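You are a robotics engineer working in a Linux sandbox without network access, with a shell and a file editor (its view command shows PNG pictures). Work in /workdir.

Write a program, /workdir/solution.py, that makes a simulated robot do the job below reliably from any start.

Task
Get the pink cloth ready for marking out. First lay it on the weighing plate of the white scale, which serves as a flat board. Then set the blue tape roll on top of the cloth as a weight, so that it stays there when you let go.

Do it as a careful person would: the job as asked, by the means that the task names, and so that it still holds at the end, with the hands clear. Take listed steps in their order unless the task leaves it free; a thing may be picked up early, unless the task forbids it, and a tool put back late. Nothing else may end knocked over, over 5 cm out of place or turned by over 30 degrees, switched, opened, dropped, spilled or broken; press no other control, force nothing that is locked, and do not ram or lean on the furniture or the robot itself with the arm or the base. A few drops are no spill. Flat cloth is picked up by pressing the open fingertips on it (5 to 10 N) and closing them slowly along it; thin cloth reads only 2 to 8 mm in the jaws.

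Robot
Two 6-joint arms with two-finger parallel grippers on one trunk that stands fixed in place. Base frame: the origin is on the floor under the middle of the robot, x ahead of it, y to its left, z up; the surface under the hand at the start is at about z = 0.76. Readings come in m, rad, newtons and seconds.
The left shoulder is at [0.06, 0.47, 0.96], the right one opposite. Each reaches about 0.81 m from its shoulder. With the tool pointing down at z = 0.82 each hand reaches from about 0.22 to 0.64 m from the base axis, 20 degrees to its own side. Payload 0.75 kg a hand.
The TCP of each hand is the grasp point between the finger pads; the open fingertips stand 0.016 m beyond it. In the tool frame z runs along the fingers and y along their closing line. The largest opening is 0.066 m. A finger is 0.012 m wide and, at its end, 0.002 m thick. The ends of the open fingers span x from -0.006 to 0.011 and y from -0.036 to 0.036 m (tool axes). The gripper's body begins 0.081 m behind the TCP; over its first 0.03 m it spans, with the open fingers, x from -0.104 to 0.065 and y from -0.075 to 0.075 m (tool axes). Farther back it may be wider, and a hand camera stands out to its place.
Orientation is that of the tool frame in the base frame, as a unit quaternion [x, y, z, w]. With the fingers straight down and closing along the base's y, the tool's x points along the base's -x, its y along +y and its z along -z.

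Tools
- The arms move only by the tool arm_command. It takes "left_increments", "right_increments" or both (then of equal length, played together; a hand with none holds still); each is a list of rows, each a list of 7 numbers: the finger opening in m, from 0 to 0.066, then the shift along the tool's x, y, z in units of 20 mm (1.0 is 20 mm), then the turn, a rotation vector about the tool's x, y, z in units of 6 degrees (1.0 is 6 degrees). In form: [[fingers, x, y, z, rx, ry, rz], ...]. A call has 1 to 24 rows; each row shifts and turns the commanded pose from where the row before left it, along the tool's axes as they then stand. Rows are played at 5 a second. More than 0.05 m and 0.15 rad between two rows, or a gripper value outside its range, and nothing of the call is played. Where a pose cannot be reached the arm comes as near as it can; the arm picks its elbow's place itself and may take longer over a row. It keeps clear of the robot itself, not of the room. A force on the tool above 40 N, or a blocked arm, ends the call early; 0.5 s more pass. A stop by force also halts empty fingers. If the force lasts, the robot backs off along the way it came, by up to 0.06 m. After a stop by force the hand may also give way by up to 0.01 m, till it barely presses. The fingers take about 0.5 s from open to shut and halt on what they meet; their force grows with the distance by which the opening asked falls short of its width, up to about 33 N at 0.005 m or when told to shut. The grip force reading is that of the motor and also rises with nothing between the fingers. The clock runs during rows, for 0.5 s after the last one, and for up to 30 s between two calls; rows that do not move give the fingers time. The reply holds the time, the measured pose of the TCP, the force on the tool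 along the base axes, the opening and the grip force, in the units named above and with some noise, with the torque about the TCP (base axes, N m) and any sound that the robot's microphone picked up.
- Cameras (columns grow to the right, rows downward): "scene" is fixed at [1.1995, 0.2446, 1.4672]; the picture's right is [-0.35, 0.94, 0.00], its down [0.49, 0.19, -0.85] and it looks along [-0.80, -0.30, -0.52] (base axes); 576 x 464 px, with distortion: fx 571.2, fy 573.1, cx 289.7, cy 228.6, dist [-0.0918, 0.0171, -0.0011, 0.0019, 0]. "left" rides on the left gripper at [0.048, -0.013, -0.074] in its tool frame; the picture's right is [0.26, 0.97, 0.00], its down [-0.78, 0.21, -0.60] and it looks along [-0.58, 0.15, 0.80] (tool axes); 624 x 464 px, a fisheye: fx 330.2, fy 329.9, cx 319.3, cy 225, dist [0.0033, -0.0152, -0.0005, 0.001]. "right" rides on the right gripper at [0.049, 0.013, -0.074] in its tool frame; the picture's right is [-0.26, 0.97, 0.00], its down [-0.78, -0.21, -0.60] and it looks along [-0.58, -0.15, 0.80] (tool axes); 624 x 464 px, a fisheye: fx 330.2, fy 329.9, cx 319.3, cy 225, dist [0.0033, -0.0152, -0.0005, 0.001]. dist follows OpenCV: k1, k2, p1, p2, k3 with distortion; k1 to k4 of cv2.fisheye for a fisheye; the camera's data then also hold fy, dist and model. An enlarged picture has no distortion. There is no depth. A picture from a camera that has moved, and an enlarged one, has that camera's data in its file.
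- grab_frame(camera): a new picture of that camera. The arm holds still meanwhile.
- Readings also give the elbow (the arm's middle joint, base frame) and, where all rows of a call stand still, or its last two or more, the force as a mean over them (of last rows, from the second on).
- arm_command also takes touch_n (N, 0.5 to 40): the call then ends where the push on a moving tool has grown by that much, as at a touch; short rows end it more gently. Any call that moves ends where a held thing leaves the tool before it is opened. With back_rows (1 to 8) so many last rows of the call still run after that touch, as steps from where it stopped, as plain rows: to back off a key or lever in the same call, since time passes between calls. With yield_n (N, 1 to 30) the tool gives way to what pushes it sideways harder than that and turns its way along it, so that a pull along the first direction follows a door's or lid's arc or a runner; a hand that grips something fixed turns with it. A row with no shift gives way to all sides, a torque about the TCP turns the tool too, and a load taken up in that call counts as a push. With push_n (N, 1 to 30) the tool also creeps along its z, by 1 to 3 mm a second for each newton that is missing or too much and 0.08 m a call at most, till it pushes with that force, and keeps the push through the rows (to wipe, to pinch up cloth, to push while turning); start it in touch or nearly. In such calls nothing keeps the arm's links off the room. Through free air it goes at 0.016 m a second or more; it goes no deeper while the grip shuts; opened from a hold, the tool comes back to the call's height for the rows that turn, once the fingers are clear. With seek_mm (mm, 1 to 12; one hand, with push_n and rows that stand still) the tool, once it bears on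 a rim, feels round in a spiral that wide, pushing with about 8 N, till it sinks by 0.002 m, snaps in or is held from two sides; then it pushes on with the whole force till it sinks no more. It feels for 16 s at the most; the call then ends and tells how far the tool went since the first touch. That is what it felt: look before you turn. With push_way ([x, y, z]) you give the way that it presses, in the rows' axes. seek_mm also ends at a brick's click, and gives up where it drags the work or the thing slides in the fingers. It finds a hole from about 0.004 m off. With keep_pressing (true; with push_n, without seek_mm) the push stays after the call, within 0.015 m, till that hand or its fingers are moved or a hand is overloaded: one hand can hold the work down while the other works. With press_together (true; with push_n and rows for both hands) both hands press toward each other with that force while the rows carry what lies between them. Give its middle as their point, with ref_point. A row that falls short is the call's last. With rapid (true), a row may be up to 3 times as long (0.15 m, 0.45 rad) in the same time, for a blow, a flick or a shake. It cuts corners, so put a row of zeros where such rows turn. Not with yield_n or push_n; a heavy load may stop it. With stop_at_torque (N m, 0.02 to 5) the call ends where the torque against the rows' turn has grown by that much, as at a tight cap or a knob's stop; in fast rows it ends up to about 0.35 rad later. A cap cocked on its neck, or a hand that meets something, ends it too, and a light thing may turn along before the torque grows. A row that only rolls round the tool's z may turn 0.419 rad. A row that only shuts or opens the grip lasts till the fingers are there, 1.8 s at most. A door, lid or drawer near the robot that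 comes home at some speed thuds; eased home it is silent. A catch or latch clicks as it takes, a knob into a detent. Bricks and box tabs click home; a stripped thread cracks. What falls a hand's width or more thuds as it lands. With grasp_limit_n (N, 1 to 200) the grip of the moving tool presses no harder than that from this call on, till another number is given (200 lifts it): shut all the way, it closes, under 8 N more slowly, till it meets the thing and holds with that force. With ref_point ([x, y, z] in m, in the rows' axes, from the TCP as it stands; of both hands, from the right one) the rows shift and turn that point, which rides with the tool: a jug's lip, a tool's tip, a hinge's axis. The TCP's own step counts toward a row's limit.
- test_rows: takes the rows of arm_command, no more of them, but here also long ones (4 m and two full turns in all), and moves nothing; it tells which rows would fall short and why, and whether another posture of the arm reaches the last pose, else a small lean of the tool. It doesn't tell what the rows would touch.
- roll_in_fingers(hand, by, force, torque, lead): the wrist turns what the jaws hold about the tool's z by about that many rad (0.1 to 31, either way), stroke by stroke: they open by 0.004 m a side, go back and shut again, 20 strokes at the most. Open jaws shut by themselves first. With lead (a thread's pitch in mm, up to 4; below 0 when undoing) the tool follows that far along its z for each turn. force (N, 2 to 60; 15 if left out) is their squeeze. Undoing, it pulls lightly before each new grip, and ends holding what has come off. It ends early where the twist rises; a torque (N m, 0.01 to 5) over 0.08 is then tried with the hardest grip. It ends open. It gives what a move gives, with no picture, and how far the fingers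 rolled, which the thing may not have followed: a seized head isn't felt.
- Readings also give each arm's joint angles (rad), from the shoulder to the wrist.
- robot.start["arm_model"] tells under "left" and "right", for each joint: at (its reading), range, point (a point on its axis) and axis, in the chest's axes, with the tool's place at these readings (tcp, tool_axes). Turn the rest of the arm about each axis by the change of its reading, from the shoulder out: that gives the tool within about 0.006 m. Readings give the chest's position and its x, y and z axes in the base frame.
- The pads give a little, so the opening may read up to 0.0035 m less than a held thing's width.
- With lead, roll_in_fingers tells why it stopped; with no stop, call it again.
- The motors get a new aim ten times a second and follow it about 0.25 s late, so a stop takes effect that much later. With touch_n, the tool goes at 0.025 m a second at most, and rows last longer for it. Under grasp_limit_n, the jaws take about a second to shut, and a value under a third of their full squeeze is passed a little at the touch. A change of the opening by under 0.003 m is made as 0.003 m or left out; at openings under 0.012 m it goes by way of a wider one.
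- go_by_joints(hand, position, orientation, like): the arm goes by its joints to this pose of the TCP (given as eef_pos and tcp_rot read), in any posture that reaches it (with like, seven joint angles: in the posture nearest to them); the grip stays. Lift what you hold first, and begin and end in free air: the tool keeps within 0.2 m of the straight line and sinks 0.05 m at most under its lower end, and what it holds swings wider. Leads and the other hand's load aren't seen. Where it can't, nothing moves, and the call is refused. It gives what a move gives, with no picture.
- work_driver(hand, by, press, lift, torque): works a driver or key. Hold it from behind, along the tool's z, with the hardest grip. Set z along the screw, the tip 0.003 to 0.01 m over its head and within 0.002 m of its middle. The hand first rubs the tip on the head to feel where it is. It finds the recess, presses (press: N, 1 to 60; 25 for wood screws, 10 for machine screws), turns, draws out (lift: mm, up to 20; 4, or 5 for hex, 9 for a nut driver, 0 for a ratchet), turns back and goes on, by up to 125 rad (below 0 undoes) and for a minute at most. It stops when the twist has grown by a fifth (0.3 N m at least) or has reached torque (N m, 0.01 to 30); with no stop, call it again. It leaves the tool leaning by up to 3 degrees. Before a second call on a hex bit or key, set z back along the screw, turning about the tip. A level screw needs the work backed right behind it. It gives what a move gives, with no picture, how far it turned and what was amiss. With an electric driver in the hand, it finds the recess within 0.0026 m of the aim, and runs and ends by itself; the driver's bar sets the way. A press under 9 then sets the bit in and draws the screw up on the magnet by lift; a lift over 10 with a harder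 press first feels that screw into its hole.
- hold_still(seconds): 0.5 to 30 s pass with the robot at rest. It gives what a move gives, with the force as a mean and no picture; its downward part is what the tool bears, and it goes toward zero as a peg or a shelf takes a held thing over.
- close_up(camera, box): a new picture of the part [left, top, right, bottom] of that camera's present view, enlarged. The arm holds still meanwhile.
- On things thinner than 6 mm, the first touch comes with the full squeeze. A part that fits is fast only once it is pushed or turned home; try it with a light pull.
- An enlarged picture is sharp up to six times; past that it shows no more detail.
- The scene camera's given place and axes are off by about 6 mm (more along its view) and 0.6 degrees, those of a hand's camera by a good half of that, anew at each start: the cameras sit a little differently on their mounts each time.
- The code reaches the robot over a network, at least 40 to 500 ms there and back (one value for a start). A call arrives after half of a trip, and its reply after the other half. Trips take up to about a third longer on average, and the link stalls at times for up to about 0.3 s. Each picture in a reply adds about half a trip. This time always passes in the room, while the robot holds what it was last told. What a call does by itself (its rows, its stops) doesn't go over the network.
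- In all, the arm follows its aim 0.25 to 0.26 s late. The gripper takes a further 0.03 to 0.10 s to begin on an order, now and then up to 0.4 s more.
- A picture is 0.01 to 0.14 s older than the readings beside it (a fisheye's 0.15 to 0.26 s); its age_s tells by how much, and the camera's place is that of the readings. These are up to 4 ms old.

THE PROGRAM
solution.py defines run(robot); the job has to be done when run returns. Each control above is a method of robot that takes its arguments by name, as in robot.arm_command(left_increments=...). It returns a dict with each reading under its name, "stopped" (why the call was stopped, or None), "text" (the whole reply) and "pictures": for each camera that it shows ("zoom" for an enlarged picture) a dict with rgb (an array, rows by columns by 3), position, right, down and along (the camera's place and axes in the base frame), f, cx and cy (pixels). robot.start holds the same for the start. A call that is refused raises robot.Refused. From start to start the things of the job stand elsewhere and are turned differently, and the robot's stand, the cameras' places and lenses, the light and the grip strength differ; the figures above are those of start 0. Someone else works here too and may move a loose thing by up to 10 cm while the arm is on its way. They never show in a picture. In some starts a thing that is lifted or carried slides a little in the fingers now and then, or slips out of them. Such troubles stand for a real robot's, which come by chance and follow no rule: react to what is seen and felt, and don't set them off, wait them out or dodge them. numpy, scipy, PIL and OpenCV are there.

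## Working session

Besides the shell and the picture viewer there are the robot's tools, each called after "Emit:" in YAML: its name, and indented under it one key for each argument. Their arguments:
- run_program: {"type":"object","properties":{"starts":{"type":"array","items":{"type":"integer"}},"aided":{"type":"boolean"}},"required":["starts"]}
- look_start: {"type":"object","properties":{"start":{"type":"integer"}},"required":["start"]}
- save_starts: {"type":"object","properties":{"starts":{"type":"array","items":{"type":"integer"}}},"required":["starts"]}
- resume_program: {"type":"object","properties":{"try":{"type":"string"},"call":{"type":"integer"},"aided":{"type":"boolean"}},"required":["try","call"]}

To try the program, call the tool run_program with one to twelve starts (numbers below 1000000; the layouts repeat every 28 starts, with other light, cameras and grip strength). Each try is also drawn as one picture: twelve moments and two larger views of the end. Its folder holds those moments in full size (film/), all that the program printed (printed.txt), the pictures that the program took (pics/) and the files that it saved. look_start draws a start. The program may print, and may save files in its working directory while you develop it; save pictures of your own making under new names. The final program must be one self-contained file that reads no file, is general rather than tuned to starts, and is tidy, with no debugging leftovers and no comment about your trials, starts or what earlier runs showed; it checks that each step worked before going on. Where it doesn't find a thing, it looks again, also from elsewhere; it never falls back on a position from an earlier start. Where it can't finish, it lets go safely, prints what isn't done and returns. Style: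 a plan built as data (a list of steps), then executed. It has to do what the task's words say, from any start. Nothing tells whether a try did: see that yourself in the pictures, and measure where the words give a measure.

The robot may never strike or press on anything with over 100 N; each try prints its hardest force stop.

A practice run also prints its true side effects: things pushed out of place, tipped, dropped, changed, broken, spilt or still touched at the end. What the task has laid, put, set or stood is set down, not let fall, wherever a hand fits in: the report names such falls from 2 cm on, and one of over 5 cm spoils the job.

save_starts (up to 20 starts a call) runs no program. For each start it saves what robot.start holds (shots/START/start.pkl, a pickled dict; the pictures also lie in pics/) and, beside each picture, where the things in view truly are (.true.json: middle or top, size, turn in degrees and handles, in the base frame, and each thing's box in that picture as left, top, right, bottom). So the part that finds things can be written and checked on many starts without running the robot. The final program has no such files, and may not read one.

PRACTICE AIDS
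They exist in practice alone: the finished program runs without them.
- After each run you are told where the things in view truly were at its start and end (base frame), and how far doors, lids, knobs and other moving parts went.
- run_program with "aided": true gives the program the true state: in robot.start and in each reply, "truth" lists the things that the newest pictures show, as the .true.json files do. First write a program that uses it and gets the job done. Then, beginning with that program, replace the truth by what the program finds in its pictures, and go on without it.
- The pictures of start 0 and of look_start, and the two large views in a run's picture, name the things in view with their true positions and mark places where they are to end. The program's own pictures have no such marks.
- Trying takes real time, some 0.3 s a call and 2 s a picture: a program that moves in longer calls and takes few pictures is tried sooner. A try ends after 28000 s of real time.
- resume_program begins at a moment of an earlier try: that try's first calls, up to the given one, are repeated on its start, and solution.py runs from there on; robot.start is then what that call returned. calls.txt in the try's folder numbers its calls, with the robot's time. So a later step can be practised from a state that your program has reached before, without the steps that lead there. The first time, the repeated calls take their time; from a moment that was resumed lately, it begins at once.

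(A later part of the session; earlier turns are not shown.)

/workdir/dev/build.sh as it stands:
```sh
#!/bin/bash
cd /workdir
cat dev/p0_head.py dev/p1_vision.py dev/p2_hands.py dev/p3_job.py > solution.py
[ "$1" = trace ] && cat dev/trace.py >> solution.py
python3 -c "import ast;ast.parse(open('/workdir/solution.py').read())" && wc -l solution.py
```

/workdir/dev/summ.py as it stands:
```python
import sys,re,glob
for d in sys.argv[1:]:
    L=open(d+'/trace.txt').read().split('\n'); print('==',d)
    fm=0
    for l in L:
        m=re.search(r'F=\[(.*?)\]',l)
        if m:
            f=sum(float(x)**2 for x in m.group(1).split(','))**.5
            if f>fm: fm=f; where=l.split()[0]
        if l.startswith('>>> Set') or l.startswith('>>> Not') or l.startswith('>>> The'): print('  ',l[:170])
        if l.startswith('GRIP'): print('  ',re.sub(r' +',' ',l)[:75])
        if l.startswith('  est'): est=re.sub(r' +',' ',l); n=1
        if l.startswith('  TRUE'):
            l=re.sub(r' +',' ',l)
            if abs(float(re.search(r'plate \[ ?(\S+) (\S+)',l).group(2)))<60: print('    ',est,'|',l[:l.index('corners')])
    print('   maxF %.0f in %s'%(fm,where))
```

Emit:
run_program:
  starts: [428,429,448,441]
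  aided: true

```text
start 428: the program ran to its end; ended at 238 s after 152 calls; force stops 0; side effects: none; picture: runs/041_start428/film.png
truly, at the start (base frame, m): pink cloth middle [0.431, -0.151, 0.778], its own corners [[0.426, -0.145, 0.761], [0.451, -0.169, 0.761], [0.444, -0.145, 0.761], [0.415, -0.138, 0.761]], 31% lying open; kitchen scale pan top [0.368, 0.054, 0.778], turned -90.0 degrees; masking tape middle [0.282, -0.232, 0.772], turned -13.0 degrees; fan shell middle [0.479, -0.453, 0.824], turned -71.0 degrees; kitchen scale middle [0.35, 0.054, 0.769], turned -90.0 degrees; fan shell middle [0.442, -0.448, 0.809], turned -67.0 degrees; kitchen scale tare button middle [0.264, -0.001, 0.779], slid to -0.0 (shut 0.0, open 0.002); fan shell middle [0.35, -0.464, 0.797], turned 31.0 degrees; foam tray middle [0.375, -0.475, 0.785], turned -88.0 degrees; small button middle [0.295, -0.633, 0.782], turned 15.0 degrees; small button middle [0.303, -0.638, 0.782], turned 32.0 degrees; small button middle [0.292, -0.643, 0.789], turned -38.0 degrees; small button middle [0.275, -0.634, 0.787], turned 100.0 degrees; small button middle [0.277, -0.632, 0.783], turned 53.0 degrees; small button middle [0.285, -0.635, 0.781], turned -62.0 degrees; small button middle [0.306, -0.65, 0.782], turned 49.0 degrees
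truly, at the end (base frame, m): pink cloth middle [0.366, 0.053, 0.782], its own corners [[0.365, 0.043, 0.779], [0.364, 0.054, 0.78], [0.403, 0.105, 0.779], [0.357, 0.056, 0.779]], 48% lying open; kitchen scale pan top [0.368, 0.054, 0.778], turned -90.0 degrees; masking tape middle [0.362, 0.045, 0.794], turned -65.0 degrees; fan shell middle [0.35, -0.464, 0.797], turned 31.0 degrees; socket lead middle [0.338, 0.456, 0.783], turned to -80.0 degrees (shut 0.0, open 105.0); wired fan shell middle [0.34, 0.46, 0.777], turned 4.0 degrees; fan shell middle [0.442, -0.448, 0.809], turned -67.0 degrees; foam tray middle [0.375, -0.475, 0.785], turned -88.0 degrees; passed tote middle [0.335, 0.49, 0.79], turned -92.0 degrees; fan shell middle [0.479, -0.453, 0.824], turned -71.0 degrees; wired fan shell middle [0.34, 0.535, 0.777], turned -2.0 degrees; small button middle [0.253, -0.628, 0.785], turned -121.0 degrees; small button middle [0.275, -0.634, 0.787], turned 100.0 degrees; small button middle [0.295, -0.633, 0.782], turned 15.0 degrees; small button middle [0.277, -0.632, 0.783], turned 53.0 degrees; small button middle [0.262, -0.632, 0.784], turned -106.0 degrees
truly, parts that move: kitchen scale tare button slides from 0 (shut) to 2 (open) mm: -0 at the start, -0 to -0 on the way, -0 at the end; socket lead turns from 0 (shut) to 105 (open) degrees: -80 at the start, -80 to -80 on the way, -80 at the end; socket lead turns from 0 (shut) to 105 (open) degrees: -80 at the start, -80 to -80 on the way, -80 at the end; socket lead turns from 0 (shut) to 105 (open) degrees: -80 at the start, -80 to -80 on the way, -80 at the end
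Working so that roll beside tray.
Working so that the cloth lies on the weighing plate.
Working so that the tape roll rests on the cloth.
Done: the cloth lies on the plate with the tape roll on it.

start 429: the program ran to its end; ended at 267 s after 146 calls; force stops 0; side effects: none; picture: runs/041_start429/film.png
truly, at the start (base frame, m): pink cloth middle [0.431, -0.051, 0.778], its own corners [[0.426, -0.045, 0.761], [0.451, -0.069, 0.761], [0.444, -0.045, 0.761], [0.415, -0.038, 0.761]], 31% lying open; kitchen scale pan top [0.33, 0.14, 0.778], turned -90.0 degrees; masking tape middle [0.309, -0.162, 0.772], turned 97.0 degrees; fan shell middle [0.479, -0.353, 0.824], turned -71.0 degrees; kitchen scale middle [0.312, 0.14, 0.769], turned -90.0 degrees; fan shell middle [0.442, -0.348, 0.809], turned -67.0 degrees; fan shell middle [0.351, -0.364, 0.797], turned 31.0 degrees; kitchen scale tare button middle [0.226, 0.085, 0.779], slid to -0.0 (shut 0.0, open 0.002); foam tray middle [0.375, -0.375, 0.785], turned -88.0 degrees; small button middle [0.295, -0.532, 0.782], turned 15.0 degrees; small button middle [0.275, -0.534, 0.787], turned 100.0 degrees; small button middle [0.303, -0.538, 0.782], turned 32.0 degrees; small button middle [0.277, -0.532, 0.783], turned 53.0 degrees; small button middle [0.292, -0.543, 0.789], turned -38.0 degrees; small button middle [0.286, -0.535, 0.781], turned -62.0 degrees; small button middle [0.254, -0.528, 0.785], turned -121.0 degrees
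truly, at the end (base frame, m): pink cloth middle [0.325, 0.14, 0.783], its own corners [[0.324, 0.137, 0.78], [0.391, 0.045, 0.784], [0.316, 0.143, 0.779], [0.3, 0.172, 0.779]], 50% lying open; kitchen scale pan top [0.33, 0.14, 0.778], turned -90.0 degrees; masking tape middle [0.33, 0.13, 0.794], turned 57.0 degrees; fan shell middle [0.351, -0.364, 0.797], turned 31.0 degrees; foam tray middle [0.375, -0.375, 0.785], turned -88.0 degrees; fan shell middle [0.442, -0.348, 0.809], turned -67.0 degrees; fan shell middle [0.479, -0.353, 0.824], turned -71.0 degrees; small button middle [0.275, -0.534, 0.787], turned 100.0 degrees; small button middle [0.295, -0.532, 0.782], turned 15.0 degrees; small button middle [0.254, -0.528, 0.785], turned -121.0 degrees; small button middle [0.277, -0.532, 0.783], turned 53.0 degrees; small button middle [0.292, -0.543, 0.789], turned -38.0 degrees; small button middle [0.262, -0.532, 0.784], turned -106.0 degrees; small button middle [0.286, -0.535, 0.781], turned -62.0 degrees; small button middle [0.267, -0.533, 0.782], turned 1.0 degrees; small button middle [0.303, -0.538, 0.782], turned 32.0 degrees
truly, parts that move: kitchen scale tare button slides from 0 (shut) to 2 (open) mm: -0 at the start, -0 to -0 on the way, -0 at the end; socket lead turns from 0 (shut) to 105 (open) degrees: -80 at the start, -80 to -80 on the way, -80 at the end; socket lead turns from 0 (shut) to 105 (open) degrees: -80 at the start, -80 to -80 on the way, -80 at the end; socket lead turns from 0 (shut) to 105 (open) degrees: -80 at the start, -80 to -80 on the way, -80 at the end
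Working so that roll beside tray.
Working so that the cloth lies on the weighing plate.
Working so that the tape roll rests on the cloth.
Done: the cloth lies on the plate with the tape roll on it.

start 448: the program ran to its end; ended at 240 s after 155 calls; force stops 0; side effects: none; picture: runs/041_start448/film.png
truly, at the start (base frame, m): pink cloth middle [0.481, -0.101, 0.778], its own corners [[0.476, -0.095, 0.761], [0.501, -0.119, 0.761], [0.494, -0.095, 0.761], [0.465, -0.088, 0.761]], 31% lying open; kitchen scale pan top [0.418, 0.112, 0.778], turned -90.0 degrees; masking tape middle [0.329, -0.172, 0.772], turned -19.0 degrees; kitchen scale tare button middle [0.314, 0.057, 0.779], slid to -0.0 (shut 0.0, open 0.002); kitchen scale middle [0.4, 0.112, 0.769], turned -90.0 degrees; fan shell middle [0.4, -0.414, 0.797], turned 31.0 degrees; fan shell middle [0.492, -0.398, 0.809], turned -67.0 degrees; fan shell middle [0.529, -0.403, 0.824], turned -71.0 degrees; foam tray middle [0.425, -0.425, 0.785], turned -88.0 degrees
truly, at the end (base frame, m): pink cloth middle [0.417, 0.101, 0.782], its own corners [[0.414, 0.099, 0.788], [0.404, 0.109, 0.779], [0.42, 0.136, 0.782], [0.414, 0.103, 0.784]], 34% lying open; kitchen scale pan top [0.418, 0.112, 0.778], turned -90.0 degrees; masking tape middle [0.417, 0.105, 0.795], turned 69.0 degrees; fan shell middle [0.4, -0.414, 0.797], turned 31.0 degrees; foam tray middle [0.425, -0.425, 0.785], turned -88.0 degrees; fan shell middle [0.492, -0.398, 0.809], turned -67.0 degrees; socket lead middle [0.388, 0.506, 0.783], turned to -80.0 degrees (shut 0.0, open 105.0); wired fan shell middle [0.39, 0.51, 0.777], turned 4.0 degrees; fan shell middle [0.529, -0.403, 0.824],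 turned -71.0 degrees; charging socket middle [0.414, 0.512, 0.77], turned 4.0 degrees; passed tote middle [0.385, 0.54, 0.79], turned -92.0 degrees; small button middle [0.303, -0.578, 0.785], turned -121.0 degrees; small button middle [0.325, -0.584, 0.787], turned 100.0 degrees; small button middle [0.312, -0.582, 0.784], turned -106.0 degrees; small button middle [0.327, -0.582, 0.783], turned 53.0 degrees; small button middle [0.317, -0.583, 0.782], turned 1.0 degrees
truly, parts that move: kitchen scale tare button slides from 0 (shut) to 2 (open) mm: -0 at the start, -0 to -0 on the way, -0 at the end; socket lead turns from 0 (shut) to 105 (open) degrees: -80 at the start, -80 to -80 on the way, -80 at the end; socket lead turns from 0 (shut) to 105 (open) degrees: -80 at the start, -80 to -80 on the way, -80 at the end; socket lead turns from 0 (shut) to 105 (open) degrees: -80 at the start, -80 to -80 on the way, -80 at the end
Working so that roll beside tray.
Working so that the cloth lies on the weighing plate.
Working so that the tape roll rests on the cloth.
Done: the cloth lies on the plate with the tape roll on it.

start 441: the program ran to its end; ended at 226 s after 159 calls; force stops 0; side effects: none; picture: runs/041_start441/film.png
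truly, at the start (base frame, m): pink cloth middle [0.481, -0.001, 0.778], its own corners [[0.476, 0.005, 0.761], [0.501, -0.019, 0.761], [0.494, 0.005, 0.761], [0.465, 0.012, 0.761]], 31% lying open; kitchen scale pan top [0.418, 0.206, 0.778], turned -90.0 degrees; masking tape middle [0.338, -0.046, 0.772], turned 63.0 degrees; kitchen scale tare button middle [0.314, 0.151, 0.779], slid to -0.0 (shut 0.0, open 0.002); kitchen scale middle [0.4, 0.206, 0.769], turned -90.0 degrees; fan shell middle [0.401, -0.314, 0.797], turned 31.0 degrees; fan shell middle [0.492, -0.298, 0.809], turned -67.0 degrees; fan shell middle [0.529, -0.303, 0.824], turned -71.0 degrees; foam tray middle [0.425, -0.325, 0.785], turned -88.0 degrees; small button middle [0.304, -0.478, 0.785], turned -121.0 degrees; small button middle [0.325, -0.484, 0.787], turned 100.0 degrees; small button middle [0.327, -0.482, 0.783], turned 53.0 degrees; small button middle [0.312, -0.482, 0.784], turned -106.0 degrees; small button middle [0.345, -0.482, 0.782], turned 15.0 degrees; small button middle [0.317, -0.483, 0.782], turned 1.0 degrees; small button middle [0.336, -0.485, 0.781], turned -62.0 degrees
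truly, at the end (base frame, m): pink cloth middle [0.415, 0.204, 0.784], its own corners [[0.407, 0.217, 0.787], [0.481, 0.139, 0.784], [0.373, 0.173, 0.779], [0.383, 0.231, 0.78]], 29% lying open; kitchen scale pan top [0.418, 0.206, 0.778], turned -90.0 degrees; masking tape middle [0.411, 0.22, 0.795], turned 69.0 degrees; fan shell middle [0.401, -0.314, 0.797], turned 31.0 degrees; small button middle [0.304, -0.478, 0.785], turned -121.0 degrees; small button middle [0.325, -0.484, 0.787], turned 100.0 degrees; small button middle [0.312, -0.482, 0.784], turned -106.0 degrees; small button middle [0.317, -0.483, 0.782], turned 1.0 degrees; small button middle [0.342, -0.493, 0.789], turned -38.0 degrees; small button middle [0.345, -0.482, 0.782], turned 15.0 degrees; small button middle [0.298, -0.49, 0.784], turned -44.0 degrees; small button middle [0.302, -0.486, 0.78], turned -13.0 degrees; small button middle [0.336, -0.485, 0.781], turned -62.0 degrees; foam tray middle [0.425, -0.325, 0.785], turned -88.0 degrees; small button middle [0.353, -0.488, 0.782], turned 32.0 degrees; small button middle [0.317, -0.496, 0.782], turned -127.0 degrees
truly, parts that move: kitchen scale tare button slides from 0 (shut) to 2 (open) mm: -0 at the start, -0 to -0 on the way, -0 at the end; socket lead turns from 0 (shut) to 105 (open) degrees: -80 at the start, -80 to -80 on the way, -80 at the end; socket lead turns from 0 (shut) to 105 (open) degrees: -80 at the start, -80 to -80 on the way, -80 at the end; socket lead turns from 0 (shut) to 105 (open) degrees: -80 at the start, -80 to -0 on the way, -0 at the end; socket lead turns from 0 (shut) to 105 (open) degrees: -0 at the start, -0 to -0 on the way, -0 at the end; socket lead turns from 0 (shut) to 105 (open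) degrees: 0 at the start, 0 to 0 on the way, 0 at the end; socket lead turns from 0 (shut) to 105 (open) degrees: -0 at the start, -0 to -0 on the way, -0 at the end
Working so that roll beside tray.
Working so that the cloth lies on the weighing plate.
Working so that the tape roll rests on the cloth.
Setback: a finger met something before it was astride the roll
Working so that the tape roll rests on the cloth.
Done: the cloth lies on the plate with the tape roll on it.
```

```bash
cd /workdir && dev/build.sh && python3 dev/summ.py runs/041_*
```

```text
1012 solution.py
== runs/041_start428
   GRIP right [ 0. 75. 79.] 0.047 0.2 roll [-0.6 5.6] s=0.84 z=0.785 sl=[ 0. -
   GRIP right [20. 41. 60.] 0 1.2 cloth [0.2 1. ] s=0.89
      est cloth-plate [-4. 1.] roll-cloth [ -53. -336.] |  TRUE cloth-plate [-4. -4. 13.] open 0.38 roll-cloth [ -52. -329. -19.] tilt 0 
   GRIP right [16. 89. 32.] 0.047 1.4 roll [-1.1 0.4] s=0.89 z=0.785 sl=[ 0. -
      est cloth-plate [-2. 14.] roll-cloth [ -4. -23.] |  TRUE cloth-plate [-2. -1. 4.] open 0.48 roll-cloth [-4. -8. 12.] tilt 1 
   maxF 33 in draw_cloth_free
== runs/041_start429
   GRIP right [ 0. 7. 27.] -0.047 0.3 roll [4.2 5.6] s=0.91 z=0.785 sl=[ 0. -0
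   GRIP left [ 28. -55. -71.] 0 2.5 cloth [ 0.2 -5.4] s=1.00
      est cloth-plate [ 0. -4.] roll-cloth [ 7. -306.] |  TRUE cloth-plate [-1. -3. 12.] open 0.39 roll-cloth [ 9. -309. -18.] tilt 0 
   GRIP right [ 28. 103. 42.] 0.047 3.6 roll [-2. 9.4] s=0.93 z=0.785 sl=[ 0. 
      est cloth-plate [-4. -3.] roll-cloth [ 4. -8.] |  TRUE cloth-plate [-5. 0. 5.] open 0.5 roll-cloth [ 5. -10. 11.] tilt 1 
   maxF 34 in draw_cloth_free
== runs/041_start441
   GRIP right [ 0. 73. 81.] 0.047 0.1 roll [-0.3 -1.9] s=0.81 z=0.785 sl=[-0. 
   GRIP left [ 26. -49. -37.] 0 2.0 cloth [-4.8 2.2] s=1.00
      est cloth-plate [ 0. -5.] roll-cloth [ -52. -330.] |  TRUE cloth-plate [-1. -4. 14.] open 0.29 roll-cloth [ -50. -324. -20.] tilt 0 
   GRIP left [ 34. -43. -37.] -0.047 3.6 roll [6.3 4.6] s=0.73 z=0.785 sl=[0. 
   >>> Setback: a finger met something before it was astride the roll
      est cloth-plate [ 1. -6.] roll-cloth [ 37. -293.] |  TRUE cloth-plate [-1. -4. 14.] open 0.29 roll-cloth [ 36. -290. -20.] tilt 0 
   GRIP left [ 36. -35. -37.] -0.047 4.5 roll [5.5 4. ] s=0.68 z=0.785 sl=[0. 
      est cloth-plate [3. 1.] roll-cloth [-9. 14.] |  TRUE cloth-plate [-3. -2. 6.] open 0.29 roll-cloth [-4. 16. 11.] tilt 4 
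   maxF 35 in draw_cloth_free
== runs/041_start448
   GRIP right [ 0. 23. 40.] -0.047 0.1 roll [ 2.2 -0.7] s=0.97 z=0.785 sl=[-0.
   GRIP right [36. 41. 58.] 0 4.5 cloth [ 0.3 -3.5] s=1.00
      est cloth-plate [-2. -3.] roll-cloth [ -69. -337.] |  TRUE cloth-plate [ 1. -7. 13.] open 0.32 roll-cloth [ -73. -330. -19.] tilt 0 
   GRIP right [32. 3. 78.] -0.047 4.4 roll [10.8 -4.7] s=0.92 z=0.785 sl=[-0. 
      est cloth-plate [-6. -6.] roll-cloth [ 4. -1.] |  TRUE cloth-plate [ -1. -11. 4.] open 0.34 roll-cloth [ 0. 4. 13.] tilt 2 
   maxF 34 in draw_cloth_free
```

```bash
cd /workdir && cmp solution.py dev/solution_v21.py && awk 'length>100' solution.py; python3 -m pyflakes solution.py 2>&1 | head; grep -n "open(\|pickle\|truth\|trace" solution.py
```

```text
python3.13: No module named pyflakes
```

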